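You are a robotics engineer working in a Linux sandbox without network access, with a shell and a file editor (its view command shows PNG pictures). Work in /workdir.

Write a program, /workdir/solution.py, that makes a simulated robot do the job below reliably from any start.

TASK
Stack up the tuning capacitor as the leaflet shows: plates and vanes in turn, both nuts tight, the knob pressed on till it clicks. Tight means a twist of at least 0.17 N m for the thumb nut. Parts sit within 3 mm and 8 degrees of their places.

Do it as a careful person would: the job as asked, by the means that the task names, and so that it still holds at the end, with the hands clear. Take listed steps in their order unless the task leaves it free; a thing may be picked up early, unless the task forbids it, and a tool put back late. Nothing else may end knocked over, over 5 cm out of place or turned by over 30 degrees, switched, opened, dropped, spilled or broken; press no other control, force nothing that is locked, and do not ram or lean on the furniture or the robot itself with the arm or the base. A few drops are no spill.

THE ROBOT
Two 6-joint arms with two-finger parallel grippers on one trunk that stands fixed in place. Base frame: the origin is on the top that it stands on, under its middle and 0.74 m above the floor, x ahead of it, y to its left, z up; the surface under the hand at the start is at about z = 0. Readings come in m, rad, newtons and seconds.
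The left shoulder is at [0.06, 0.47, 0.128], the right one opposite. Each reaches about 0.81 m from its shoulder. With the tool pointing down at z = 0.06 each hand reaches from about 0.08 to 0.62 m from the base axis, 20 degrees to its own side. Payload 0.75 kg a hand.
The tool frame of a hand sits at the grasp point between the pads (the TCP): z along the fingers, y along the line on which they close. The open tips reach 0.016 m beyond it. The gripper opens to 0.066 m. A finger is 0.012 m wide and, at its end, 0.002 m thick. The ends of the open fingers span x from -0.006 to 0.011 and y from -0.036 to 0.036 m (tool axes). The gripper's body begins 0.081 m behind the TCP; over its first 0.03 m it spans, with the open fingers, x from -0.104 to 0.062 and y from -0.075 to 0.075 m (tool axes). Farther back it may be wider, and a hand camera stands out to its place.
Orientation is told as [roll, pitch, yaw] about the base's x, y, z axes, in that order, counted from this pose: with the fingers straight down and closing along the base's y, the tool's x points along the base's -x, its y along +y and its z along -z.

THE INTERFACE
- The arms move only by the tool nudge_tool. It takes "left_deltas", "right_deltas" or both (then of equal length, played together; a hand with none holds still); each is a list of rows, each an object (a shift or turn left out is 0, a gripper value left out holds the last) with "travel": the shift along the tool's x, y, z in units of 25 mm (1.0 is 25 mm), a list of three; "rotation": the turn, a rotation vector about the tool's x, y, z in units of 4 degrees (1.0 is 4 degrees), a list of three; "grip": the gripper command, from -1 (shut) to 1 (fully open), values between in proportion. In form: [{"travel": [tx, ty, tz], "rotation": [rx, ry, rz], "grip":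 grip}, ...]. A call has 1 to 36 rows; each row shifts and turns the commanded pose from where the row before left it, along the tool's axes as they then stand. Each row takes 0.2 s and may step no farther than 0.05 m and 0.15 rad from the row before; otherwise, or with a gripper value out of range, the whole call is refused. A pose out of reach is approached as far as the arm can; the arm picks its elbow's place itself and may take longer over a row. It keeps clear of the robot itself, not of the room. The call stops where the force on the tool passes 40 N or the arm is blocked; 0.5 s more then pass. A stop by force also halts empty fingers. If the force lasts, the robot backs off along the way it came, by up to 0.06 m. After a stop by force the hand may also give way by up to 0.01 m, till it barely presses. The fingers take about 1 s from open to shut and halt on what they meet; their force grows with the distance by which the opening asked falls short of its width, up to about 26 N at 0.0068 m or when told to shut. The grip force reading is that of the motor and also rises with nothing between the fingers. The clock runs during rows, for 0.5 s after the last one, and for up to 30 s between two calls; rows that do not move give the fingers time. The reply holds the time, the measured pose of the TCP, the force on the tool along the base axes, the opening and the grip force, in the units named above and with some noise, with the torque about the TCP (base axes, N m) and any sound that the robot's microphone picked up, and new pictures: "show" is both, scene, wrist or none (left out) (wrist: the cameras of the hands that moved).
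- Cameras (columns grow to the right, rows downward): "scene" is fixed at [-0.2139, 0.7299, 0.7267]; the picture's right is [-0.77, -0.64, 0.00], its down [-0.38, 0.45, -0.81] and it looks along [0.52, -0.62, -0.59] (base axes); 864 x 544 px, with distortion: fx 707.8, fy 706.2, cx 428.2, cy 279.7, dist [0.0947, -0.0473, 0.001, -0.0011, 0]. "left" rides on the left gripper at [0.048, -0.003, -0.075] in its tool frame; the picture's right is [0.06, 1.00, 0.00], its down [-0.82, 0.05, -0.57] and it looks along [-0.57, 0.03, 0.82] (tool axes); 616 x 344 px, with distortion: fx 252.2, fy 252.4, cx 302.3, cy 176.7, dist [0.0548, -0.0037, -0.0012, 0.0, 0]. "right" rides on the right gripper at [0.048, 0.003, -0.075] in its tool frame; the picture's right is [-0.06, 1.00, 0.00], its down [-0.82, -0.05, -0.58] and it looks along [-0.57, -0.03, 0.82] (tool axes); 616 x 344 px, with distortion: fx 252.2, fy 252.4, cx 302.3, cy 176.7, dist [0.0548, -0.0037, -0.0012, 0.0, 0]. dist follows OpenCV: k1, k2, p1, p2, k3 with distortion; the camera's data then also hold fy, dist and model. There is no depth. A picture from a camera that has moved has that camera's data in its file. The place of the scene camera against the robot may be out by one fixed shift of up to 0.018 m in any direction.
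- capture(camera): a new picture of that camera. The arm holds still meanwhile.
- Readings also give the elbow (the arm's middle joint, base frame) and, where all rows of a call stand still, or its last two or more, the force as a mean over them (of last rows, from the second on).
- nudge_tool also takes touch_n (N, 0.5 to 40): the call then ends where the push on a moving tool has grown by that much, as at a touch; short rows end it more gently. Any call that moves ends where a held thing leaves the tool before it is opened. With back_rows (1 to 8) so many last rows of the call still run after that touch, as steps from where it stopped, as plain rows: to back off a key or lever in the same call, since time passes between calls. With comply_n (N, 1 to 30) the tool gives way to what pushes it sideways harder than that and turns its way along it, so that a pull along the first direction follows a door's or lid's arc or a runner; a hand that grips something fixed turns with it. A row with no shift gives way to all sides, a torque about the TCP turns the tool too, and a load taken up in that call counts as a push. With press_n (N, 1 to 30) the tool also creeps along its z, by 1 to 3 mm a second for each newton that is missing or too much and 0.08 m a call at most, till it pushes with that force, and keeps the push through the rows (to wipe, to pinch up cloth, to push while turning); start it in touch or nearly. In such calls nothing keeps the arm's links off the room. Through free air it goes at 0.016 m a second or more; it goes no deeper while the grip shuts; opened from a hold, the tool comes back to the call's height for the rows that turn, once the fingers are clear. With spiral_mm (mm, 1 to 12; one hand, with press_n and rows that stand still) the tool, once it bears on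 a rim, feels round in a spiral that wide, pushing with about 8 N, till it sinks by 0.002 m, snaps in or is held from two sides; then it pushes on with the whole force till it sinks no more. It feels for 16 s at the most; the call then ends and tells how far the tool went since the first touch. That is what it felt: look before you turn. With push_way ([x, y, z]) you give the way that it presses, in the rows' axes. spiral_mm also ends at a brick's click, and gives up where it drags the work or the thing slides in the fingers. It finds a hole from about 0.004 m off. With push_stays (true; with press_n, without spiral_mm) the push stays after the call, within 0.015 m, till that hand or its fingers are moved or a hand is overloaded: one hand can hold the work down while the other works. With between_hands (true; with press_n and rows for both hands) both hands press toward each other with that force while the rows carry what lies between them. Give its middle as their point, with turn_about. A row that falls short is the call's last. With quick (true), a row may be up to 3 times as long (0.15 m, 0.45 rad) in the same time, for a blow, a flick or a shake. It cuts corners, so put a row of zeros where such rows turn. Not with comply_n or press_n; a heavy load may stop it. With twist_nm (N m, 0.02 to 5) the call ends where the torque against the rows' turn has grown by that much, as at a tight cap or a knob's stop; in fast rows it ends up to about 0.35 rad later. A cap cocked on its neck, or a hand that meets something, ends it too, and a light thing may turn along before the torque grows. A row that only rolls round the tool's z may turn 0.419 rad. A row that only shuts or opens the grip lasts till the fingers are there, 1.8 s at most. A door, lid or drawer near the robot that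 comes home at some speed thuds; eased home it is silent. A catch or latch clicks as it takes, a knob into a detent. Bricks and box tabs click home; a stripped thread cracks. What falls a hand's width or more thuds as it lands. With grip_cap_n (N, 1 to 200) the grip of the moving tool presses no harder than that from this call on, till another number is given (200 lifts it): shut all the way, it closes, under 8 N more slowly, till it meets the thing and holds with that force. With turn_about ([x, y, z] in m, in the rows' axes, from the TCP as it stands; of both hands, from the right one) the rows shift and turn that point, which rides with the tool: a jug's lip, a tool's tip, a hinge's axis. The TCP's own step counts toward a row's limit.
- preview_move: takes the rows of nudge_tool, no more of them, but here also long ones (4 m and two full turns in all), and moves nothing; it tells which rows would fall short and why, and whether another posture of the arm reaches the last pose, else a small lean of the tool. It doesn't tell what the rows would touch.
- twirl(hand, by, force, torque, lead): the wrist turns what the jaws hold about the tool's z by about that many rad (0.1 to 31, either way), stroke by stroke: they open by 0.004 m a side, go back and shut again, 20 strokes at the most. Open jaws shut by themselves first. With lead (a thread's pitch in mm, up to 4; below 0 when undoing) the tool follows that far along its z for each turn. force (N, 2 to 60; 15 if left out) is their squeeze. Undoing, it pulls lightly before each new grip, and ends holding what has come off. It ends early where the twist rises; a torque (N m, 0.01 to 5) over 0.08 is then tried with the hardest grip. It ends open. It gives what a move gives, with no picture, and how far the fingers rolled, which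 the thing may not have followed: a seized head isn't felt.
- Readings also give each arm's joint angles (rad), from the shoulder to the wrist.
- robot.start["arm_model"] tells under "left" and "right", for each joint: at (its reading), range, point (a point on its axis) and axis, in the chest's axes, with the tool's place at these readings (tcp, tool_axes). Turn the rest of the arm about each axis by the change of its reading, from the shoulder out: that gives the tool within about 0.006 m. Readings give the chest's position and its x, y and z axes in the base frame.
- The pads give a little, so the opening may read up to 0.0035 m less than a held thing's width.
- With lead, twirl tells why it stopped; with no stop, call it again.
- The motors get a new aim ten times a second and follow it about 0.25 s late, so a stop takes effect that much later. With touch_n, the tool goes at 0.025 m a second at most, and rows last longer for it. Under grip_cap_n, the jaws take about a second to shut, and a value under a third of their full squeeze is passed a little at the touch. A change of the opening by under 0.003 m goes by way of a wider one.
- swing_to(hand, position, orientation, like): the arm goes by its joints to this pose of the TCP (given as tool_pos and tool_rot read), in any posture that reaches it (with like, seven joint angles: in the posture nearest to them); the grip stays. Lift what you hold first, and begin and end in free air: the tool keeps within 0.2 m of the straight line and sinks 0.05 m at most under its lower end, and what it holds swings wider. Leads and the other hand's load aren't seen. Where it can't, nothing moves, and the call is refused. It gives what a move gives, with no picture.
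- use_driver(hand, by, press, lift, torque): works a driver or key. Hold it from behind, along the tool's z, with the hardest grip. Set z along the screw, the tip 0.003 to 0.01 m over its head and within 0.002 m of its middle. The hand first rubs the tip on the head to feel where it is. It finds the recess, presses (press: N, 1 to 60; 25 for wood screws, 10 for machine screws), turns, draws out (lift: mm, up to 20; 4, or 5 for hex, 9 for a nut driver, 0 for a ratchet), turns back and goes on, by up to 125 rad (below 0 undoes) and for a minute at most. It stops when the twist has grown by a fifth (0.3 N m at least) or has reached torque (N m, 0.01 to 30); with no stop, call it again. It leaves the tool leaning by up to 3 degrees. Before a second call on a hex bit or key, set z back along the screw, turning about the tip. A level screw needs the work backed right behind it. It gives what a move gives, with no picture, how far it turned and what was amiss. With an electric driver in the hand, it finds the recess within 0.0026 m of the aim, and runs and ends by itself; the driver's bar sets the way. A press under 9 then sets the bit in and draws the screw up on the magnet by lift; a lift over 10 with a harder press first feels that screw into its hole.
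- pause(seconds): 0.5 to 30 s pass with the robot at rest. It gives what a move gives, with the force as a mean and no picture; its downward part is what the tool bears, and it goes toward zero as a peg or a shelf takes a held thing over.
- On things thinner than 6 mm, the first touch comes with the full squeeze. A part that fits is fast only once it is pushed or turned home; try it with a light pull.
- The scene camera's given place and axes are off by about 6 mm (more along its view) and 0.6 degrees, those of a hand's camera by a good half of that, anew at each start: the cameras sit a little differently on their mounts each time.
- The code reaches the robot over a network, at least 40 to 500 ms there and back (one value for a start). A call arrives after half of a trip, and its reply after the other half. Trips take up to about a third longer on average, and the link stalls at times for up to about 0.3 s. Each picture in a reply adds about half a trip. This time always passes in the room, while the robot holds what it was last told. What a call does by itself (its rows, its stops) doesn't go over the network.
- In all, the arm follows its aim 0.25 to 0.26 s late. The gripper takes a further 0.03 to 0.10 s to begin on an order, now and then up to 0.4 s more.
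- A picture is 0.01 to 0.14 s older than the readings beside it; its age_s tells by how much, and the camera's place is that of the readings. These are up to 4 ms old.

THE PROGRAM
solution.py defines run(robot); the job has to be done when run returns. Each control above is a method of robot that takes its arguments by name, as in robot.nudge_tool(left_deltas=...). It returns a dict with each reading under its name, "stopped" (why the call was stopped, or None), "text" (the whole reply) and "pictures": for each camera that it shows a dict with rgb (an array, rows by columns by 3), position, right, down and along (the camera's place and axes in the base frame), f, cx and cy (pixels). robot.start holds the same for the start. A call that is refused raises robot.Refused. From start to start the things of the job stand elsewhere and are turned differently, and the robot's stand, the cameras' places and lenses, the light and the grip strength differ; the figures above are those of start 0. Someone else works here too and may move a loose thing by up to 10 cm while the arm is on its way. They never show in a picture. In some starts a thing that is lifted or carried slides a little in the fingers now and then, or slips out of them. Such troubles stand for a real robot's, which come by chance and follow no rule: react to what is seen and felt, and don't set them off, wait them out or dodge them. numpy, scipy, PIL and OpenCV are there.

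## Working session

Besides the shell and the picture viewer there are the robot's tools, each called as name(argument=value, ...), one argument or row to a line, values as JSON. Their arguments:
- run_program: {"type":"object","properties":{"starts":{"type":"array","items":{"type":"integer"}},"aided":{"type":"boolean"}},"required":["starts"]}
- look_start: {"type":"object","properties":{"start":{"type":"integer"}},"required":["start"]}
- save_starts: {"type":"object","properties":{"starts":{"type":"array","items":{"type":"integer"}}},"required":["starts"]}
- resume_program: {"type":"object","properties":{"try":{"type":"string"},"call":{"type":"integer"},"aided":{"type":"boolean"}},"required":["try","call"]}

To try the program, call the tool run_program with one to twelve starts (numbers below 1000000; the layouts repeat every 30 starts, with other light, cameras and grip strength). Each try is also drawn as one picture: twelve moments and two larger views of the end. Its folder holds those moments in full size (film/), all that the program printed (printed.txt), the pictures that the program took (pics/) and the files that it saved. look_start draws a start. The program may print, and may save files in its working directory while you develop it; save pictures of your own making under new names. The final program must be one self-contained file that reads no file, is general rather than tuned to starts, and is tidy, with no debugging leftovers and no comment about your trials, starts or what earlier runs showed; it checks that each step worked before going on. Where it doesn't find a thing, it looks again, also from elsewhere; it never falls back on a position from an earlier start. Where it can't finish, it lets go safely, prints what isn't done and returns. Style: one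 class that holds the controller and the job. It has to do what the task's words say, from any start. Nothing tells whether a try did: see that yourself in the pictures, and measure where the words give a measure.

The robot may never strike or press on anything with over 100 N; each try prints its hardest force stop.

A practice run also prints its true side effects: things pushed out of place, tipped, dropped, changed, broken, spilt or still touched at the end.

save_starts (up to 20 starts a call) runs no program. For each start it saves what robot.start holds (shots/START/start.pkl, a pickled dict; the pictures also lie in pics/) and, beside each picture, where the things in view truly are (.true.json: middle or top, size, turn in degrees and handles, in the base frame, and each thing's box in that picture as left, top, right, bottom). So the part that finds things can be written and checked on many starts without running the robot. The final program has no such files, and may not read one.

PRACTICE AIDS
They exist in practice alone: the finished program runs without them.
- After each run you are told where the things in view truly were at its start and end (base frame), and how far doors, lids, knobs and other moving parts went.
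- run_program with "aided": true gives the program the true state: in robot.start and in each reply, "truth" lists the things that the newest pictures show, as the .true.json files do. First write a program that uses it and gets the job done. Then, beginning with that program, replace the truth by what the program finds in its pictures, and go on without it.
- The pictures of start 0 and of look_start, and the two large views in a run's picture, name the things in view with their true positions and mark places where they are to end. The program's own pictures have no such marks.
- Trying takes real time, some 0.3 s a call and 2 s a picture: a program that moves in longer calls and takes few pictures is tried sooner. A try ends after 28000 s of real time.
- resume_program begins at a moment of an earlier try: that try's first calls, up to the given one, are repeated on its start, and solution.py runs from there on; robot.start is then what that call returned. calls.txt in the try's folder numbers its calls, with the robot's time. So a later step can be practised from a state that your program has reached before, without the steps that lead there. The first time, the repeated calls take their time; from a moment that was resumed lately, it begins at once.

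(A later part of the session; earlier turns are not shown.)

```bash
cd /workdir && cat src/o_hand.py
```

```text
    # ------------------------------------------------------------ picking up

    def mounting(self, arm, step, held, width):
        """The best turn of a part that sits at held in the hand for going on at step; None if there is none."""
        kind, best = step.kind, None
        lean = np.arccos(np.clip(-held[2, 2], -1, 1))
        tips = apply(inv(held), fingertips(width))[:, 2].reshape(2, 2)
        askew = kind is PLATE and np.ptp(tips.mean(0)) > 0.0028 and tips.mean(0).max() > 0.0012
        off_axis = (kind is NUT or kind is KNOB) and norm(held[:2, 3] + held[:2, 2] * kind.middle[2]) > 0.004
        if lean > kind.most_lean or tips.min() < -0.007 or tips.mean() > kind.shallowest or askew or off_axis:
            return None
        for angle in np.arange(12) * np.pi / 6 if kind.round else (0,):
            seated = self.base @ step.seat @ pose(rot_z(angle)) @ inv(held)
            poses = [shift(z=z) @ seated for z in np.linspace(0, step.mouth + 0.012 - step.seat[2, 3], 4)]
            readings = [readings_for(arm, T) for T in poses]
            if any(q is None for q in readings) or (kind is NUT and self.astride(arm, step, 0.012) is None):
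                continue
            pins = apply(self.base, PINS)
            gap = min(hand_gap(T, width + extra, pins) for T in poses for extra in (0, 0.008))
            room = min(self.clearance(arm, q, width + 0.01, with_base=False) for q in readings[::3])
            if gap > 0.001 and room > 0.005:
                q = readings[-1]
                cost = (300 * max(0, 0.005 - gap) + 3 * max(0, 0.75 - q[2])
                        + 0.1 * abs(q[5]) + 3 * max(0, abs(q[5]) - 2.7))
                if best is None or cost < best.cost:
                    best = Record(cost=cost, angle=angle)
        return best

    def grasp_options(self, part):
        """All grips of a part with the leans of the hand, cheapest first; after a miss the fingers go in closer."""
        kind, options, lowest = part.kind, [], lowest_point(part)
        leeway = ((0.014, 0.014, 0.008) if kind.round else (0.012, 0.005, 0.005))[len(part.tried) % 3]
        for grip in kind.grips:
            if not grip.tilts[0] <= tilt_of(part.T) <= grip.tilts[1]:
                continue
            upright = part.T @ grip.T
            contact = np.array([0.003 * (not kind.round), 0, grip.contact])
            slope = -np.arcsin(np.clip(upright[2, 1], -1, 1))
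            thin = kind is PLATE and not grip.on_part
            for level, pitch in itertools.product((0, 0.5, 1) if 0.06 < abs(slope) < 0.7 else (0,), PITCHES):
                T = turned_about(upright, contact, turn((-level * slope, 0, 0)) @ rot_y(pitch))
                T = T @ shift(z=thin * abs(level * slope) * grip.width / 2)
                lean = np.arccos(np.clip(-T[2, 2], -1, 1))
                if lean < 1.1:
                    opening = min(OPEN, grip.width + (0.018 if grip.pinch else 0.012 if grip.on_part else leeway))
                    sunk = max(0.0, lowest - apply(T, fingertips(opening))[:, 2].min())
                    slant = abs(pitch) if kind.flip is None else np.pi / 2 - abs(np.pi / 2 - abs(pitch))
                    cost = 3 * slant + 2 * abs(level * slope) + 1.5 * lean + 250 * sunk + grip.cost
                    cost += 3 * (slant > 2.55) + 3 * (slant > 1.9 and T[2, 0] < 0)
                    cost += thin * 2000 * max(0.0, sunk - (0.0005 if level else 0.0025))
                    cost += sum(2.5 * likeness(T, failed.T) + 3 * (failed.width == grip.width) * (kind is PLATE)
                                for failed in part.tried)
                    options.append(Record(T=T, grip=grip, width=grip.width, opening=opening, cost=cost))
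        return sorted(options, key=lambda option: option.cost)

    def plan_grasp(self, part, step, before=None, firmness=0.0):
        """The best grasp of a part: rather one that lets it go on at step directly, and one like the plan before."""
        others = [apply(p.T, p.kind.points[::3]) for p in self.parts
                  if p is not part and norm(p.T[:3, 3] - part.T[:3, 3]) < 0.2]
        others += [apply(self.base @ done.seat, done.kind.points[::3]) for done in self.stack]
        others = np.vstack([apply(self.base, PINS), apply(self.base, BASE.points), *others])
        best = None
        for option in self.grasp_options(part):
            if best is not None and option.cost > best.total:
                break
            for arm in self.arms:
                ends = [readings_for(arm, option.T @ shift(z=z)) for z in (0.004, -0.035)]
                if any(q is None for q in ends):
                    continue
                room = min(self.clearance(arm, q, option.opening, with_base=False) for q in ends)
                room -= 0.003 * part.refusals
                gap = min(hand_gap(option.T @ shift(z=z), option.opening, others) for z in (0, -0.02))
                if room < 0.002:
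                    continue
                q = ends[1]
                total = (option.cost + 60 * max(0, 0.02 - room) + 300 * max(0, 0.008 - room)
                         + 400 * max(0, 0.004 - gap) + min(4, 1500 * max(0, 0.001 - gap)) * (tilt_of(part.T) > 2)
                         + 0.1 * abs(q[5]) + 3 * max(0, 0.75 - q[2]) + 0.15 * norm(q - arm.q)
                         + self.landing_cost(part, option))
                if before is not None:
                    total += firmness * (not same_way(before, arm, option.T))
                if step is not None and (best is None or total < best.total):
                    mounting = self.mounting(arm, step, inv(option.T) @ part.T, option.width)
                    total += 4 if mounting is None else mounting.cost
                if best is None or total < best.total:
                    best = Record(**vars(option), arm=arm, total=total)
        if best: self.say('grasp', best.arm.hand, [g is best.grip for g in part.kind.grips].index(True), round(best.cost, 2), round(best.total, 2), np.arccos(-best.T[2, 2]) / DEG)  #dbg
        return best

    def landing_cost(self, part, option):
        """Grows with the share of the fingertips that would come down on something that lies on the mat."""
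        tips = apply(option.T, np.vstack([fingertips(option.opening + extra) for extra in (-0.004, 0.004, 0.01)]))
        if not part.views or option.grip.on_part or lowest_point(part) > 0.005:
            return 0.0
        risk = np.interp(tips[:, 2], (0.006, 0.008, 0.011, 0.016), (5, 3, 1.5 * (part.kind is PLATE), 0))
        seen = np.array([mat_at(view, tips * (1, 1, 0)) for view in part.views])
        return np.mean(((seen.min(0) < 0) & (seen.max(0) <= 0)) * risk)

    def approach(self, plan):
        """The pose, backed off along the fingers, from which the hand goes in."""
        for back in (0.075, 0.055):
            q = readings_for(plan.arm, plan.T @ shift(z=-back))
            if q is not None and self.clearance(plan.arm, q, plan.opening) > 0.005:
                return plan.T @ shift(z=-back)
        return plan.T @ shift(z=-0.035)

    def pick(self, part, step=None):
        """Looks at a part from close by and picks it up; gives the arm that holds it, or None."""
        plan, examined = self.plan_grasp(part, step), False
        for firmness in (0.3, 0.7, 1.5, 5):
            if plan is not None:
                self.make_way(plan.arm)
                view = self.look(plan.arm, readings_for(plan.arm, self.approach(plan)), grip=OPEN)
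                there = self.sight_part(view, part, part.kind.sure_score) or examined
                if not there:
                    there = examined = self.examine(part)
            if plan is None or not there:
                self.lose(part)
                return None
            before, plan = plan, self.plan_grasp(part, step, plan, firmness)
            if plan is not None and same_way(before, plan.arm, plan.T) and norm(plan.arm.q - view.q) < 0.01:
                if self.grasp(part, plan):
                    return plan.arm
                break
        part.failures += 1
        if part.astray is not None:
            self.lose(part)
        return None

    def grasp(self, part, plan):
        """Goes in from the approach, shuts the fingers and lifts; tells whether the part came along."""
        arm, kind = plan.arm, part.kind
        held = inv(plan.T) @ part.T
        part.tried.append(plan)
        if not self.can_follow(arm, [readings_for(arm, plan.T @ shift(z=z)) for z in (-0.035, 0.004)]):
            self.say('cannot follow')  #dbg
            part.refusals += 1
            return False
        self.slide(arm, true_tool(arm, arm.q), plan.T @ shift(z=-0.03), grip=plan.opening, still=2, show='wrist')
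        before = apply(part.T, kind.middle)
        seen = plan.grip.pinch or self.sight_part(self.wrist_view(arm, self.reply), part, kind.sure_score)
        if not seen and not kind.round:
            self.retreat(arm, self.approach(plan))
            self.lose(part)
            return False
        moved = apply(part.T, kind.middle) - before
        goal = shift(*moved) @ plan.T
        above = goal @ shift(z=-0.022)
        q = readings_for(arm, above)
        within = min(kind.aim_within, (plan.opening - plan.width) / 4.5)
        if norm(moved) > 0.008 or q is None or not self.settle(arm, q, np.array([(0, 0, TIP)]), within):
            self.retreat(arm, self.approach(plan))
            return False
        softness = min(1.0, (norm(goal[:2, 3] - arm.shoulder[:2]) / 0.45) ** 2)
        if not self.descend(arm, above, goal @ shift(z=kind.press * softness), 0.0012 + 0.004 * softness):
            self.swing(arm, arm.q)
        short = (inv(true_tool(arm, arm.q)) @ goal)[2, 3]
        self.say('at grasp', moved * 1e3, twist_of(inv(goal) @ true_tool(arm, arm.q)) * 1e3, self.reply[arm.hand + '_force'])  #dbg
        shut = short < TIP - plan.grip.contact + 0.0005 or len(part.tried) > 3
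        if shut:
            self.set_grip(arm, 0)
        self.say('shut', arm.width, plan.width)  #dbg
        if shut and plan.grip.pinch:
            self.pluck(part, plan)
            return False
        if shut and abs(arm.width - plan.width + 0.0008) < (0.003 if kind.round else 0.005):
            arm.load = Record(kind=kind, part=part, T=shift(z=max(short, 0)) @ held, width=arm.width)
            self.forget(part)
        else:
            if arm.width < 0.004 and (not seen or part.score < 0.75):
                self.lose(part)
            self.set_grip(arm, plan.opening)
        self.retreat(arm, self.approach(plan), show='none' if arm.load is None else 'wrist', still=2)
        return arm.load is not None and self.check_load(arm, 0.004) is not None

    def pluck(self, part, plan):
        """Draws out a part that stands on edge and is pinched by its sheet, and lays it on the mat."""
        arm = plan.arm
        arm.load = Record(kind=part.kind, part=part, T=inv(true_tool(arm, arm.q)) @ part.T, width=arm.width)
        self.forget(part)
        self.retreat(arm, plan.T @ shift(z=-0.04), step=0.005)
        self.rise(arm, SHAFT_TOP + 0.06)
        self.put_down(arm)

    def descend(self, arm, start, end, step):
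        """Goes on from a settled pose along a line, keeping the aim's offset so that no joint stirs needlessly."""
        count = int(np.ceil(norm(end[:3, 3] - start[:3, 3]) / step + 1e-9))
        first = readings_for(arm, start)
        readings = [readings_for(arm, between(start, end, share)) for share in np.arange(1, count + 1) / count]
        aims = [arm.aim + q - first - 2 * LAG * np.clip((first - q) / 0.006, 0, 1) for q in readings if q is not None]
        return self.send(arm, aims)

    def check_load(self, arm, doubt):
        """Measures the carried part anew and gives the view; if it cannot be made out, it is put down."""
        view = self.wrist_view(arm, self.reply) if arm.hand in (self.reply.get('pictures') or ()) else self.look(arm)
        if arm.width < arm.load.width - 0.014 or arm.width < 0.008:
            self.give_up_load(arm)
        if self.inspect_load(view, doubt) or self.inspect_load(view, 0.01):
            return view
        self.rise(arm, 0.13 if beyond_base(true_tool(arm, arm.q)[None, :3, 3], self.base) < 0.05 else 0)
        self.put_down(arm)
        return None

    def give_up_load(self, arm):
        """Takes note that the carried part has left the hand, and breaks off what was being done with it."""
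        load, arm.load = arm.load, None
        print(f'The {load.kind.name} slipped out of the {arm.hand} hand.')
        self.lose(new_part(load.kind, shift(*true_tool(arm, arm.q)[:2, 3]), 1.0))
        self.set_grip(arm, load.width + 0.012)
        self.rise(arm, SHAFT_TOP + 0.028)
        raise Dropped(f'the {load.kind.name} left the {arm.hand} hand')

    def forget(self, part):
        self.parts = [other for other in self.parts if other is not part]
        self.spares = [other for other in self.spares if not overlap(other, part)]

    def lose(self, part):
        self.say('LOST', part.kind.name, part.T[:3, 3])  #dbg
        self.forget(part)
        self.lost = [other for other in self.lost if other is not part] + [part]
        self.fallen |= norm(part.T[:2, 3] - self.base[:2, 3]) < 0.13

    # ------------------------------------------------------------ turning over

    def plan_hand_over(self, arm, taker):
        """How the hands best meet, leaning toward each other, for taker to get an overturned part by its upper side."""
        load, options = arm.load, []
        edges = finger_shape(load.width).edges[:, :3] * MM
        fingers = np.vstack([edges, np.clip(edges, (-1, -load.width / 2, -1), (1, load.width / 2, 1))])
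        grips = [grip for grip in load.kind.grips if not grip.on_part]
        for grip, pitch in itertools.product(grips, (-0.7, -0.45, -0.2, 0.2, 0.45, 0.7)):
            held = inv(turned_about(grip.T, np.array([0.003, 0, grip.contact]), rot_y(pitch)) @ shift(z=0.0015))
            opposite = load.T @ inv(held)
            gap = min(hand_gap(opposite @ shift(z=z), width, fingers)
                      for z, width in ((0, grip.width), (0, OPEN), (-0.015, OPEN)))
            for heading in np.arange(24) * np.pi / 12 if gap > 0.0015 else ():
                rot = rot_z(heading) @ align(unit(opposite[:3, 2] + UP), -UP)
                for place in MEETING_PLACES if rot[1, 2] * arm.side < -0.5 else ():
                    T = pose(rot, place)
                    stops = [(one, readings_for(one, at @ shift(z=z)))
                             for one, at in ((arm, T), (taker, T @ opposite)) for z in (0, -0.08)]
                    if all(q is not None for _, q in stops):
                        cost = (3 * abs(pitch) + grip.cost + 400 * max(0, 0.005 - gap) + 8 * place[2]
                                + 20 * max(0, 0.14 - norm((T - self.base)[:2, 3]))
                                + 0.2 * max(abs(q[3]) for _, q in stops))
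                        options.append(Record(cost=cost, stops=stops, held=held, width=grip.width))
        options.sort(key=lambda option: option.cost)
        return next((option for option in options
                     if all(self.clearance(one, q) > 0.03 for one, q in option.stops)), None)

    def hand_over(self, arm):
        """Turns a part over by passing it to the other hand; gives the arm that then holds it."""
        load, taker = arm.load, self.arms[arm is self.arms[0]]
        plan = self.plan_hand_over(arm, taker)
        self.say('HAND', plan and (plan.cost, true_tool(*plan.stops[0])[:3, 3], [q for _, q in plan.stops]))  #dbg
        self.make_way(arm)
        if plan is None or not self.travel(arm, plan.stops[0][1]):
            return arm
        T = true_tool(arm, arm.q) @ load.T
        self.travel(taker, plan.stops[3][1], grip=OPEN)
        for back, doubt in ((0.07, 0.025), (0.035, 0.008)):
            self.retreat(taker, T @ inv(plan.held) @ shift(z=-back), still=2, show='wrist')
            seen = self.locate(self.wrist_view(taker, self.reply), load.kind, T, doubt, False)
            T = T if seen is None else seen.T
        goal = T @ inv(plan.held)
        before = goal @ shift(z=-0.022)
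        q = readings_for(taker, before)
        settled = q is not None and self.settle(taker, q, np.array([(0, 0, TIP)]), 0.0015)
        if settled and self.descend(taker, before, goal, 0.004):
            self.say('at hand', twist_of(inv(goal) @ true_tool(taker, taker.q)) * 1e3)  #dbg
            self.set_grip(taker, 0)
        self.say('shut', taker.width, plan.width)  #dbg
        holder, idle = (taker, arm) if abs(taker.width - plan.width) < 0.006 else (arm, taker)
        if holder is taker:
            arm.load, taker.load = None, Record(kind=load.kind, part=load.part, T=plan.held, width=taker.width)
        self.set_grip(idle, idle.width + 0.016)
        self.retreat(idle, true_tool(idle, idle.q) @ shift(z=-0.07))
        self.park(idle)
        return holder

    # ------------------------------------------------------------ putting down

    def free_spots(self, arm, radius, keep_off, taker):
        """Places on the bare mat with room for a thing of this radius, the handiest for arm and taker first."""
        room = cv2.distanceTransform(self.mat.astype(np.uint8), cv2.DIST_L2, 3)[::5, ::5].ravel() * CELL
        spots = GRID[::5, ::5].reshape(-1, 3)
        for part in self.parts:
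            room = np.minimum(room, np.linalg.norm(spots - apply(part.T, part.kind.middle), axis=1) - part.kind.radius)
        for centre in (self.base[:3, 3], *keep_off):
            room = np.minimum(room, np.linalg.norm(spots - centre, axis=1) - 0.11)
        cost = (np.linalg.norm(spots - true_tool(arm, arm.q)[:3, 3] * (1, 1, 0), axis=1)
                + sum(weight * np.maximum(0, np.abs(np.hypot(*(spots - one.shoulder)[:, :2].T) - 0.38) - 0.13)
                      for one, weight in ((arm, 3), (taker, 8)))
                + 15 * np.maximum(0, radius + 0.022 - room)
                + 3 * np.maximum(0, 0.09 - self.beyond_room(spots + 0.05 * UP))
                + 5 * np.maximum(0, 0.17 - np.linalg.norm(spots, axis=1)) + 5 * np.maximum(0, 0.08 - spots[:, 0]))
        return spots[np.argsort(cost)[:150]]

    def plan_put_down(self, arm, keep_off, taker):
        """The tool's pose that sets the carried part on the mat as level as the hand's bulk allows."""
        load = arm.load
        level = inv(load.T @ pose(load.kind.flip) if overturned(load) else load.T)[:3, :3]
        lean = turn_of(align(level[:, 2], -UP))
        for most in (0.85, 0.77, 0.7, 0.55, 0.3, 0.0):
            rot = turn(unit(lean) * max(0.0, norm(lean) - most)) @ level
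            lowest = min(lowest_point(Record(kind=load.kind, T=pose(rot) @ load.T)),
                         (fingertips(load.width) @ rot[2]).min())
            middle = rot @ apply(load.T, load.kind.middle) * (1, 1, 0)
            for spot in self.free_spots(arm, load.kind.radius, keep_off, taker)[::3 if most else 1]:
                found = []
                for heading in np.arange(12) * np.pi / 6:
                    T = flat(*spot[:2], heading) @ pose(rot, -lowest * UP - middle)
                    ends = [readings_for(arm, shift(z=z) @ T) for z in (-0.003, 0.05)]
                    if all(q is not None and self.clearance(arm, q) > 0.004 for q in ends):
                        found.append((norm(ends[1] - arm.q), T))
                if found:
                    return min(found, key=lambda item: item[0])[1]
        return None

    def put_down(self, arm, keep_off=(), taker=None):
        """Sets the carried part flat on a free piece of the mat, to be gripped anew from there."""
        if overturned(arm.load):
            arm = self.hand_over(arm)
        load, keep_off = arm.load, list(keep_off)
        for _ in range(4):
            goal = self.plan_put_down(arm, keep_off, taker or arm)
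            self.say('put down', load.kind.name, goal is not None and goal[:3, 3])  #dbg
            if goal is None:
                break
            if self.travel(arm, readings_for(arm, shift(z=0.05) @ goal), still=0):
                self.slide(arm, shift(z=0.05) @ goal, shift(z=-0.002) @ goal, step=0.007)
            T = true_tool(arm, arm.q)
            if norm(T[:3, 3] - goal[:3, 3]) < 0.022:
                arm.load, rests = None, T @ load.T
                self.set_grip(arm, load.width + 0.014)
                self.retreat(arm, shift(z=0.02) @ T @ shift(z=-0.04), still=0)
                self.parts.append(new_part(load.kind, flat(*rests[:2, 3], yaw_of(rests)), 0.7))
                self.parts[-1].failures = load.part.failures + 0.3
                return
            keep_off.append(goal[:3, 3] * (1, 1, 0))
            self.rise(arm, 0.1)
        raise Unfinished(f'there is no place to put the {load.kind.name} down')
```

```bash
cd /workdir && cat src/n_see.py src/g_map.py
```

```text
    # ------------------------------------------------------------ seeing

    def look(self, arm, q=None, **options):
        """Travels to q, if given, and takes a picture with the hand's camera."""
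        if q is None or not self.travel(arm, q, show='wrist', still=2, **options):
            self.send(arm, [], still=1 + 2 * bool(options), show='wrist', **options)
        return self.wrist_view(arm, self.reply)

    def wrist_view(self, arm, reply):
        view = view_of(reply['pictures'][arm.hand])
        view.arm, view.q, view.width = arm, arm.q, arm.width
        view.T = true_tool(arm, arm.q) @ camera_seat(arm)
        mask_fingers(view, camera_seat(arm), max(arm.width, 0.002))
        view.mat = mat_mask(view)
        view.mat_colour = np.log(np.median(view.image[view.mat], 0) + 4) if view.mat.any() else np.log(np.full(3, 100))
        return view

    def survey(self, turned=0.0, height=0.3):
        """Pictures from high up that together show the whole table."""
        views = []
        for arm in self.arms:
            self.make_way(arm)
            poses = [pose(rot_z(heading * arm.side + turned) @ DOWN, (x, y * arm.side, height))
                     for x, y, heading in SURVEY]
            readings = [q for q in (readings_for(arm, T) for T in poses)
                        if q is not None and self.clearance(arm, q) > 0.02]
            views += [self.look(arm, q, grip=OPEN) for q in sorted(readings, key=lambda q: q[5])]
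        return views

    def look_around(self, target, distance, count):
        """Pictures of a place from count sides, taken by the nearer arm."""
        arm = min(self.arms, key=lambda arm: norm(arm.shoulder - target))
        options, views = self.viewpoints(arm, target, distance, 18 * DEG, 0.02), []
        self.make_way(arm)
        while options and len(views) < count:
            views.append(self.look(arm, next_viewpoint(options, [view.q for view in views]).q, grip=OPEN))
        return views

    def map_table(self, views):
        """Finds the bare mat, the walls at its edges and the leaflet, by what is now known of the arms."""
        for view in views:
            view.T = true_tool(view.arm, view.q) @ camera_seat(view.arm)
        self.mat = np.any([mat_at(view, GRID) > 0 for view in views], 0)
        solid = cv2.morphologyEx(self.mat.astype(np.uint8), cv2.MORPH_OPEN, np.ones((5, 5)))
        self.back_wall = GRID[solid.sum(1) > 25, 0, 0].max()
        self.side_wall = GRID[0, solid.sum(0) > 25, 1].min()
        self.table_edge = GRID[0, solid.sum(0) > 25, 1].max()
        self.leaflet = fit_leaflet(views)
        self.say('map', self.back_wall, self.side_wall, self.table_edge, twist_of(self.leaflet))  #dbg

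    def viewpoints(self, arm, target, distance, angle, margin):
        """Readings from which the camera sees target at this distance, this angle off the tool's axis."""
        outward = rot_z(np.arctan2(*(target - arm.shoulder)[1::-1]))
        sight = np.array([-np.sin(angle), 0, np.cos(angle)])
        found = []
        for lean, sideways in itertools.product((0, -0.35, 0.3, 0.6, 0.85), (0, -0.3, 0.3)):
            for heading in np.arange(-5, 6) * 0.55:
                rot = outward @ turn((sideways, -lean, 0)) @ rot_z(heading) @ DOWN
                way = rot @ sight
                T = pose(rot, target - distance * way - rot @ arm.seat[:3, 3])
                q = readings_for(arm, T) if way[2] < -0.55 and T[2, 3] > 0.045 + margin else None
                if q is not None and self.clearance(arm, q) > margin:
                    found.append(Record(q=q, way=way, lean=np.hypot(lean, sideways)))
        return found

    def sight_fingers(self, view):
        """Measures how the camera sits on the hand from the outline of the open fingers."""
        arm, shape, given = view.arm, finger_shape(view.width), inv(view.arm.seat)
        bare = Record(**{**vars(view), 'clear': np.pad(np.ones_like(view.clear)[4:-4, 4:-4], 4), 'responses': None})
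        guesses = [shift(x, y, z) @ given for x, y in itertools.product((-0.006, 0, 0.006), repeat=2)
                   for z in np.arange(-10, 11) * 0.0025]
        fits = [fit_shape(bare, shape, T, [0.01] * 3 + [0.005] * 3, (5, 4, 3, 2, 2, 1.5), prior=given)
                for T in search(bare, shape, guesses, 10, 8)]
        fit = max(fits, key=lambda fit: fit.score)
        if fit.score > max(0.6, arm.seat_score):
            arm.errors[12:18], arm.seat_score = twist_of(inv(fit.T) @ given), fit.score
            self.sightings = [s for s in self.sightings if s.arm is not arm or s.mark is not None]
            self.sightings.append(sighting_of(view, fit, None, [0.00006] * 3 + [0.0006] * 3))
        self.say('fingers', arm.hand, fit.score, twist_of(inv(fit.T) @ given) * 1e3)  #dbg

    def sight_base(self, view, doubt):
        """Fits the base in a wrist view, where it is expected within doubt (m); None if it is not there."""
        T = inv(view.T) @ self.base
        steps = (-1, 0, 1) if doubt > 0.006 else (0,)
        guesses = [turned_about(T @ shift(z=0.5 * doubt * z), BASE.middle, turn(np.array(tip) * min(2 * doubt, 0.06)))
                   for z in steps for tip in itertools.product(steps, repeat=3)]
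        span = min(doubt * view.f[0] / norm(T[:3, 3]) * 1.5 + 3, 60)
        fit = best_fit(view, stacked_shape(self.stack), guesses, span, [0.01] * 3 + [0.1] * 3)
        self.say('base', view.arm.hand, fit and (fit.score, fit.count, twist_of(inv(T) @ fit.T) * 1e3))  #dbg
        return fit if fit is not None and fit.score > 0.5 and fit.count > 60 else None

    def calibrate(self, arm, count, doubt):
        """Looks at the base from count sides, and learns from that where the base, the tool and the camera are."""
        self.make_way(arm)
        taken, good = [], 0
        while good < count and len(taken) < 2 + 2 * good:
            target = apply(self.base, (0, 0, 0.03))
            options = (self.viewpoints(arm, target, 0.22, 20 * DEG, 0.015 + doubt)
                       or self.viewpoints(arm, target, 0.3, 30 * DEG, 0.015 + doubt))
            if not options:
                break
            taken.append(next_viewpoint(options, taken).q)
            view = self.look(arm, taken[-1], grip=OPEN)
            if arm.seat_score < 0.88:
                self.sight_fingers(view)
            fit = self.sight_base(view, doubt)
            if fit is not None:
                self.sightings.append(sighting_of(view, fit, len(self.marks) - 1, [0.0003] * 3 + [0.002] * 3))
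                self.marks = adjust(self.arms, self.sightings, self.marks)
                self.base = self.marks[-1]
                good += 1
                doubt = max(0.005, doubt / 2.2)
        self.say('calibrated', arm.hand, arm.errors[:6] / DEG, arm.errors[12:15] * 1e3, twist_of(self.base))  #dbg
        return good >= min(count, 3)

    def locate(self, view, kind, T, doubt, thorough):
        """Fits a loose part that is expected within doubt (m) of T; thorough, it tries all leans and turns."""
        middle = apply(T, kind.middle)
        if not thorough:
            rotations = [T[:3, :3] @ turn(tip) for tip in 0.1 * np.vstack([np.zeros(3), np.eye(3), -np.eye(3)])]
            heights = middle[2] + np.array([-0.003, 0.003])
        else:
            leans = (0.2, 0.45, 0.8, 1.57) + (2.4,) * (kind is NUT) if kind.round else (0.2, 0.42)
            tips = [np.eye(3)] + [turn(rot_z(a)[:, 0] * lean) for lean in leans
                                  for a in np.arange(0, 6.2, np.pi / (8 if lean == 1.57 else 4))]
            upward = T if kind.flip is None or T[2, 2] > 0 else T @ pose(kind.flip)
            yaws = (0,) if kind.round else yaw_of(upward) + np.array([-0.09, 0, 0.09])
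            rotations = [tip @ rot_z(yaw) for tip in tips for yaw in yaws]
            heights = (0.006, 0.014, 0.022) if kind.round else (0.008, 0.019)
        back = inv(view.T)
        guesses = [back @ pose(rot, (*middle[:2], z) - rot @ kind.middle) for rot in rotations for z in heights]
        span = min(doubt * view.f[0] / norm(apply(back, middle)) + 3, 50)
        covers = [(stacked_shape(self.stack) if norm(middle - self.base[:3, 3]) < 0.12 else BASE.shape,
                   back @ self.base)]
        fit = best_fit(view, kind.shape, guesses, span, [0.01] * 3 + [0.2] * 3, covers, 8)
        if kind.round:
            upright = [back @ shift(*middle[:2], z - kind.middle[2]) for z in heights]
            fit = plainer(best_fit(view, kind.shape, upright, span, [0.01] * 3 + [0.005] * 3, covers), fit)
            if kind is NUT and fit is not None and norm(fit.T[:3, 3]) < 0.24:
                flipped = [turned_about(T, kind.middle, rot_y(np.pi)) for T in upright]
                other = best_fit(view, kind.shape, flipped, span, [0.01] * 3 + [0.005] * 3, covers)
                fit = other if other is not None and other.score > max(0.62, fit.score - 0.12) else fit
        elif thorough and kind.flip is not None and any(part.kind is kind for part in self.lost):
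            flipped = [turned_about(T, kind.middle, kind.flip) for T in guesses]
            other = best_fit(view, kind.shape, flipped, span, [0.01] * 3 + [0.2] * 3, covers, 8)
            self.say('flipped', fit and fit.score, other and other.score)  #dbg
            fit = other if fit is None or other is not None and other.score > fit.score + 0.04 else fit
        self.say('locate', kind.name, fit and (fit.score, fit.count, apply(view.T @ fit.T, kind.middle), tilt_of(view.T @ fit.T) / DEG))  #dbg
        if fit is None or fit.score < kind.least_score or fit.count < 25:
            return None
        return placed_fit(view, kind, fit)

    def sight_part(self, view, part, least):
        """Improves what is known of a part's pose by a close view; tells whether the part is there."""
        seen = self.locate(view, part.kind, part.T, 0.005, False) if part.views or part.astray is not None else None
        if part.astray is not None and (seen is None or seen.score < 0.7 or facing(view, part.kind, seen.T) < 0.5):
            base = self.base_below(view)
            part.T = part.T if base is None else base @ part.astray
            return True
        if seen is None or seen.score < 0.7:
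            fits = [seen, self.locate(view, part.kind, part.T, 0.015, True)]
            seen = max((fit for fit in fits if fit is not None), key=lambda fit: fit.score, default=None)
        if (seen is None or seen.score < least
                or seen.score + colour_merit(view, part.kind, seen.T) < part.kind.least_score - 0.08):
            return False
        seen = seen if part.spread is None else fuse(part.kind, part, seen)
        part.T, part.spread, part.score, part.views = seen.T, seen.spread, seen.score, part.views[-3:] + [view]
        sight = apply(part.T, part.kind.middle) - view.T[:3, 3]
        part.T = shift(*sight / sight[2] * max(0.0, -0.001 - lowest_point(part))) @ part.T
        return True

    def examine(self, part):
        """Looks from several sides at a small part that shows poorly from above; tells whether it is there."""
        def score(view):
            fit = self.locate(view, part.kind, part.T, 0.015, True)
            return 0 if fit is None else fit.score

        views = self.look_around(apply(part.T, part.kind.middle), 0.17, 3) if part.kind.round else []
        part.spread = None
        return bool(views) and self.sight_part(max(views, key=score), part, part.kind.sure_score - 0.05)

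    def base_below(self, view):
        """The base's pose as the hand over it sees it, past the part that it carries; None if it is not there."""
        load = view.arm.load
        covers = [] if load is None else [(load.kind.shape, inv(camera_seat(view.arm)) @ load.T)]
        expected = inv(view.T) @ self.base
        sigma = (0.003, 0.003, 0.001, 0.004, 0.004, 0.03)
        for span, turns, least in ((12, 1, 0.5), (40, 4, 0.65)):
            guesses = [expected @ flat(0, 0, yaw) for yaw in np.arange(-turns, turns + 1) * 0.035]
            fit = best_fit(view, stacked_shape(self.stack), guesses, span, sigma, covers, 2)
            self.say('below', fit and (fit.score, fit.count, twist_of(inv(expected) @ fit.T) * 1e3))  #dbg
            if fit is not None and fit.score > least and fit.count > 25:
                seen = view.T @ fit.T
                if fit.count > 50 and np.linalg.norm(apply(seen, PINS) - apply(self.base, PINS), axis=1).max() > 0.005:
                    self.base = flat(*seen[:2, 3], yaw_of(seen))
                return seen
        return None

    def base_beside(self, arm, above):
        """The base's pose, seen from beside the pose above, for a carried part may hide it; the hand ends at above."""
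        seen = None
        self.retreat(arm, above, still=0)
        for aside in (0.08, -0.08):
            q = readings_for(arm, shift(z=0.02) @ above @ shift(y=aside))
            if seen is None and q is not None and self.clearance(arm, q, arm.width, arm.load) > 0.008:
                self.move(arm, [q], still=3, show='wrist')
                seen = self.base_below(self.wrist_view(arm, self.reply))
                self.retreat(arm, above, still=0)
        return seen

    def inspect_load(self, view, doubt):
        """Measures how the carried part sits in the hand; tells whether it is there."""
        arm, load = view.arm, view.arm.load
        seat = camera_seat(arm)
        contact = apply(inv(load.T), (0.003, 0, TIP - 0.004))
        tips = np.vstack([np.zeros(3), np.eye(3), -np.eye(3), 2 * np.eye(3)[:2], -2 * np.eye(3)[:2]]) * 20 * doubt
        guesses = [inv(seat) @ shift(z=z) @ turned_about(load.T, contact, turn(tip))
                   for tip in tips for z in (-doubt / 2, doubt / 2)]
        fit = best_fit(view, load.kind.shape, guesses, 3 + doubt * 3500, [0.003] * 3 + [0.1] * 3)
        if load.kind.round:
            straight = best_fit(view, load.kind.shape, guesses[:2], 3 + doubt * 3500, [0.003] * 3 + [0.005] * 3)
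            fit = plainer(straight, fit)
        self.say('load', fit and (fit.score, fit.count, twist_of(inv(load.T) @ seat @ fit.T) * 1e3))  #dbg
        if fit is None or fit.score < load.kind.least_score - 0.1 or fit.count < 15:
            return False
        load.T = seat @ fit.T
        return True


# ---------------------------------------------------------------- the table from above

CELL = 0.003
GRID = np.stack(np.meshgrid(np.arange(0, 0.84, CELL), np.arange(-0.78, 0.78, CELL), 0.0, indexing='ij'), -1)[:, :, 0]
SURVEY = ((0.22, 0.4, -2.62), (0.38, 0.4, -2.62), (0.3, 0.1, -1.05),
          (0.45, 0.4, 0.52), (0.38, 0.4, 1.05), (0.38, 0.2, 2.09))
SEARCHES = ((0.15, 0.3), (-0.35, 0.24), (0.6, 0.24), (-0.75, 0.2), (1.0, 0.2))  # turn and height of further surveys


def mat_mask(view):
    """The pixels that show the bare green mat."""
    smooth = cv2.blur(view.image, (3, 3)) + 4
    chroma = np.log(smooth[..., 1:2] / smooth[..., ::2])
    green = (chroma.sum(-1) > 0.22) & (chroma[..., 0] > 0.05) & (chroma[..., 1] > -0.05) & (view.clear > 0)
    if green.sum() < 300:
        return np.zeros_like(green)
    return (np.linalg.norm(chroma - np.median(chroma[green], 0), axis=-1) < 0.15) & (view.clear > 0)


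def mat_at(view, points, within_reach=0.6):
    """For points in the base frame: 1 where the view shows mat, -1 where it shows something else, 0 if unseen."""
    local = apply(inv(view.T), points)
    pixels = project(view, local)
    column, row = np.moveaxis(np.clip(np.rint(pixels), 0, np.subtract(view.clear.shape[::-1], 1)).astype(int), -1, 0)
    seen = (view.clear[row, column] > 0) & (local[..., 2] > 0.03) & (np.linalg.norm(local, axis=-1) < within_reach)
    return seen * (2 * view.mat[row, column].astype(int) - 1)


def fit_leaflet(views):
    """The leaflet's pose: its face hides the mat, which shows just outside of it."""
    def rim(margin):
        side, rise = np.linspace(-1, 1, 17) * (LEAFLET_HALF - 0.01), np.linspace(0.05, 0.9, 8)
        edges = [np.c_[LEAFLET_DEPTH * (rise - 1), 0 * rise + s * (LEAFLET_HALF + margin), LEAFLET_HEIGHT * rise]
                 for s in (-1, 1)]
        return np.vstack([np.c_[0 * side - LEAFLET_DEPTH - margin, side, 0 * side], *edges])

    inner, outer = np.vstack([rim(-0.004), rim(-0.02)]), np.vstack([rim(0.004), rim(0.012)])
    best = np.array([0.6, 0.0, 0.0])
    for step, count in ((0.016, 11), (0.006, 4), (0.002, 3)):
        steps = np.arange(-count, count + 1) * step
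        trials = best + np.array(list(itertools.product(steps, steps, np.array([-2.5, 0, 2.5]) * step)))
        inside, beside = (np.array([apply(flat(*trial), points) for trial in trials]) for points in (inner, outer))
        scores = sum((mat_at(v, beside) > 0).sum(1) - 1.5 * (mat_at(v, inside) > 0).sum(1) for v in views)
        best = trials[np.argmax(scores)]
    return flat(*best)


def swept(points, way, margin):
    """Which points (in the base's frame) its slab comes within margin of, as it is moved by way."""
    half, way = np.array([0.079, 0.061]) + margin, np.where(np.abs(way[:2]) < 1e-6, 1e-6, way[:2])
    enter, leave = np.sort([(points[:, :2] - half) / way, (points[:, :2] + half) / way], 0)
    return np.maximum(enter.max(1), 0) < np.minimum(leave.min(1), 1)
```

```bash
cd /workdir && cat pm.py mont.py; awk '{printf "%s:%d%s ", $1,$2,substr($4,1,1)}' runs/037_start2026/calls.txt | fold -w 200 | tail -12; echo; ls runs/037_start2026/pics/*left.png | xargs -n1 basename | cut -d_ -f1 | tr '\n' ' '; cat runs/037_start2026/pics/007_left.json
```

```text
# pm.py RUN scale cols call...   montage of the pictures taken at (or last before) these calls
import sys,pickle,glob,os
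from mont import mont
def files(d):
    L=pickle.load(open(d+'/log.pkl','rb'));F={c:sorted((f for f in glob.glob(f'{d}/pics/*_{c}.png')),key=lambda f:int(os.path.basename(f).split('_')[0])) for c in('left','right','scene')}
    return {i:[F[c].pop(0) for c in r.get('pictures',{}) if F[c]] for i,r in enumerate(L) if r.get('pictures')}
fs=[];lab=[]
for a in sys.argv[3:]:
    if '_start' in a: P=files('runs/'+a);run=a;continue
    i=max(k for k in P if k<=int(a));fs.append(P[i][0]);lab.append(f'{run} {i} {os.path.basename(P[i][0])}')
if os.path.exists('tmp/m1.png'): os.remove('tmp/m1.png')
mont(fs,'tmp/m1.png',int(sys.argv[2]),float(sys.argv[1]),lab)
import sys,cv2,numpy as np
def mont(files,out,cols=2,scale=1.0,labels=None):
    ims=[cv2.imread(f) if isinstance(f,str) else f for f in files]
    ims=[cv2.resize(i,None,fx=scale,fy=scale,interpolation=cv2.INTER_AREA if scale<1 else cv2.INTER_CUBIC) for i in ims]
    h=max(i.shape[0] for i in ims);w=max(i.shape[1] for i in ims)
    rows=(len(ims)+cols-1)//cols
    M=np.zeros((rows*h,cols*w,3),np.uint8)
    for k,i in enumerate(ims):
        i=i.copy()
        lab=labels[k] if labels else (files[k][-28:] if isinstance(files[k],str) else str(k))
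        cv2.putText(i,lab,(4,14),0,0.45,(0,0,255),1)
        M[k//cols*h:k//cols*h+i.shape[0],k%cols*w:k%cols*w+i.shape[1]]=i
    cv2.imwrite(out,M)
if __name__=='__main__':
    mont(sys.argv[4:],sys.argv[1],int(sys.argv[2]),float(sys.argv[3]))
:339n 106:341n 107:344n 108:346n 109:349n 110:352n 111:353n 112:356n 113:358n 114:360n 115:363n 116:365n 117:368n 118:369n 119:373n 120:378n 121:379p 122:381n 123:384n 124:385n 125:387n 126:390n 127:3
92n 128:394n 129:396n 130:398n 131:400n 132:402n 133:405n 134:407n 135:408n 136:413n 137:415n 138:416p 139:418n 140:421n 141:423n 142:425n 143:427n 144:430n 145:434n 146:435n 147:438n 148:440n 149:442
n 150:445n 151:447n 152:449n 153:451n 154:455n 155:458n 156:458p 157:460n 158:463n 159:465n 160:466n 161:469n 162:473n 163:475n 164:477n 165:479n 166:482n 167:483n 168:485n 169:487n 170:488n 171:492n 
172:497n 173:499n 174:502n 175:506n 176:508n 177:511n 178:514n 179:518n 180:521n 181:523n 182:526n 183:532n 184:538n 185:541n 186:543n 187:546n 188:550n 189:552n 190:556n 191:561n 192:565n 193:568n 19
4:570n 195:577n 196:581n 197:583n 198:591n 199:599n 200:606n 201:619n 202:624n 203:632n 204:636n 205:646n 206:648n 207:650n 208:654n 209:657n 210:659n 211:663n 212:667n 213:672n 214:676n 215:678n 216:
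680n 217:693n 218:698n 219:704n 220:708n 221:711n 222:713n 223:716n 224:719n 225:727n 226:730n 227:734n 228:738n 229:739n 230:748n 231:753n 232:756n 233:758n 234:761n 235:765n 236:767n 237:771n 238:77
5n 239:780n 240:784n 241:786n 242:788n 243:792n 244:805n 245:808n 246:811n 247:814n 248:817n 249:821n 250:823n 251:826n 252:832n 253:836n 254:839n 255:841n 256:844n 257:851n 258:857n 259:860n 260:862n
 261:865n 262:869n 263:871n 264:875n 265:880n 266:884n 267:887n 268:889n 269:899n 270:904n 271:906n 272:910n 273:913n 274:915n 275:919n 276:923n 277:928n 278:932n 279:934n 280:937n 281:951n 282:954n 2
83:961n 284:969n 285:972n 286:974n 287:978n 288:980n 289:988n 290:992n 291:995n 292:999n 293:1001n 294:1008n 295:1014n 296:1016n 297:1019n 298:1023n 299:1025n 300:1029n 301:1032n 302:1038n 303:1041n 3
04:1043n 305:1046n 306:1050n 307:1062n 308:1067n 309:1069n 310:1072n 311:1076n 312:1078n 313:1081n 314:1088n 315:1091n 316:1095n 317:1097n 318:1099n 319:1106n 320:1112n 321:1115n 322:1117n 323:1120n 3
24:1124n 325:1126n 326:1129n 327:1135n 328:1139n 329:1142n 330:1144n 331:1154n 332:1159n 333:1161n 334:1165n 335:1169n 336:1171n 337:1174n 338:1179n 339:1184n 340:1187n 341:1189n 342:1192n 343:1203n 3
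44:1204n 345:1205n 346:1207n 347:1209n 
000 001 007 009 010 011 013 014 037 040 043 047 081 083 092 094 098 101 104 109 132 134 138 141 144 148 169 172 177 179 183 187 208 209 210 211 212 221 222 223 225 226 227 235 236 237 239 240 242 244 246 247 248 250 251 252 260 261 262 263 264 265 274 275 276 277 278 279 280 289 290 292 293 294 295 303 305 306 307 308 309 316 318 319 320 321 322 329 331 332 333 334 335 344 345 346 347 348 349 358 359 360 361 362 370 371 372 373 375 376 383 384 385 386 387 388 {"position": [0.4062, 0.1597, 0.3748], "right": [-0.8356, -0.5493, 0.0024], "down": [-0.4462, 0.6812, 0.5805], "along": [-0.3205, 0.484, -0.8142], "f": 252.2, "cx": 302.3, "cy": 176.7, "fy": 252.4, "dist": [0.0548, -0.0037, -0.0012, 0.0, 0], "model": "radial", "age_s": 0.034}
```

```bash
cd /workdir && P=runs/037_start2026/pics; python mont.py tmp/m1.png 4 0.62 $P/{007,009,010,011,013,014,169,172,177,179,183,187,208,209,210,211,212,221,222,223}_left.png
```

```text
(no output)
```

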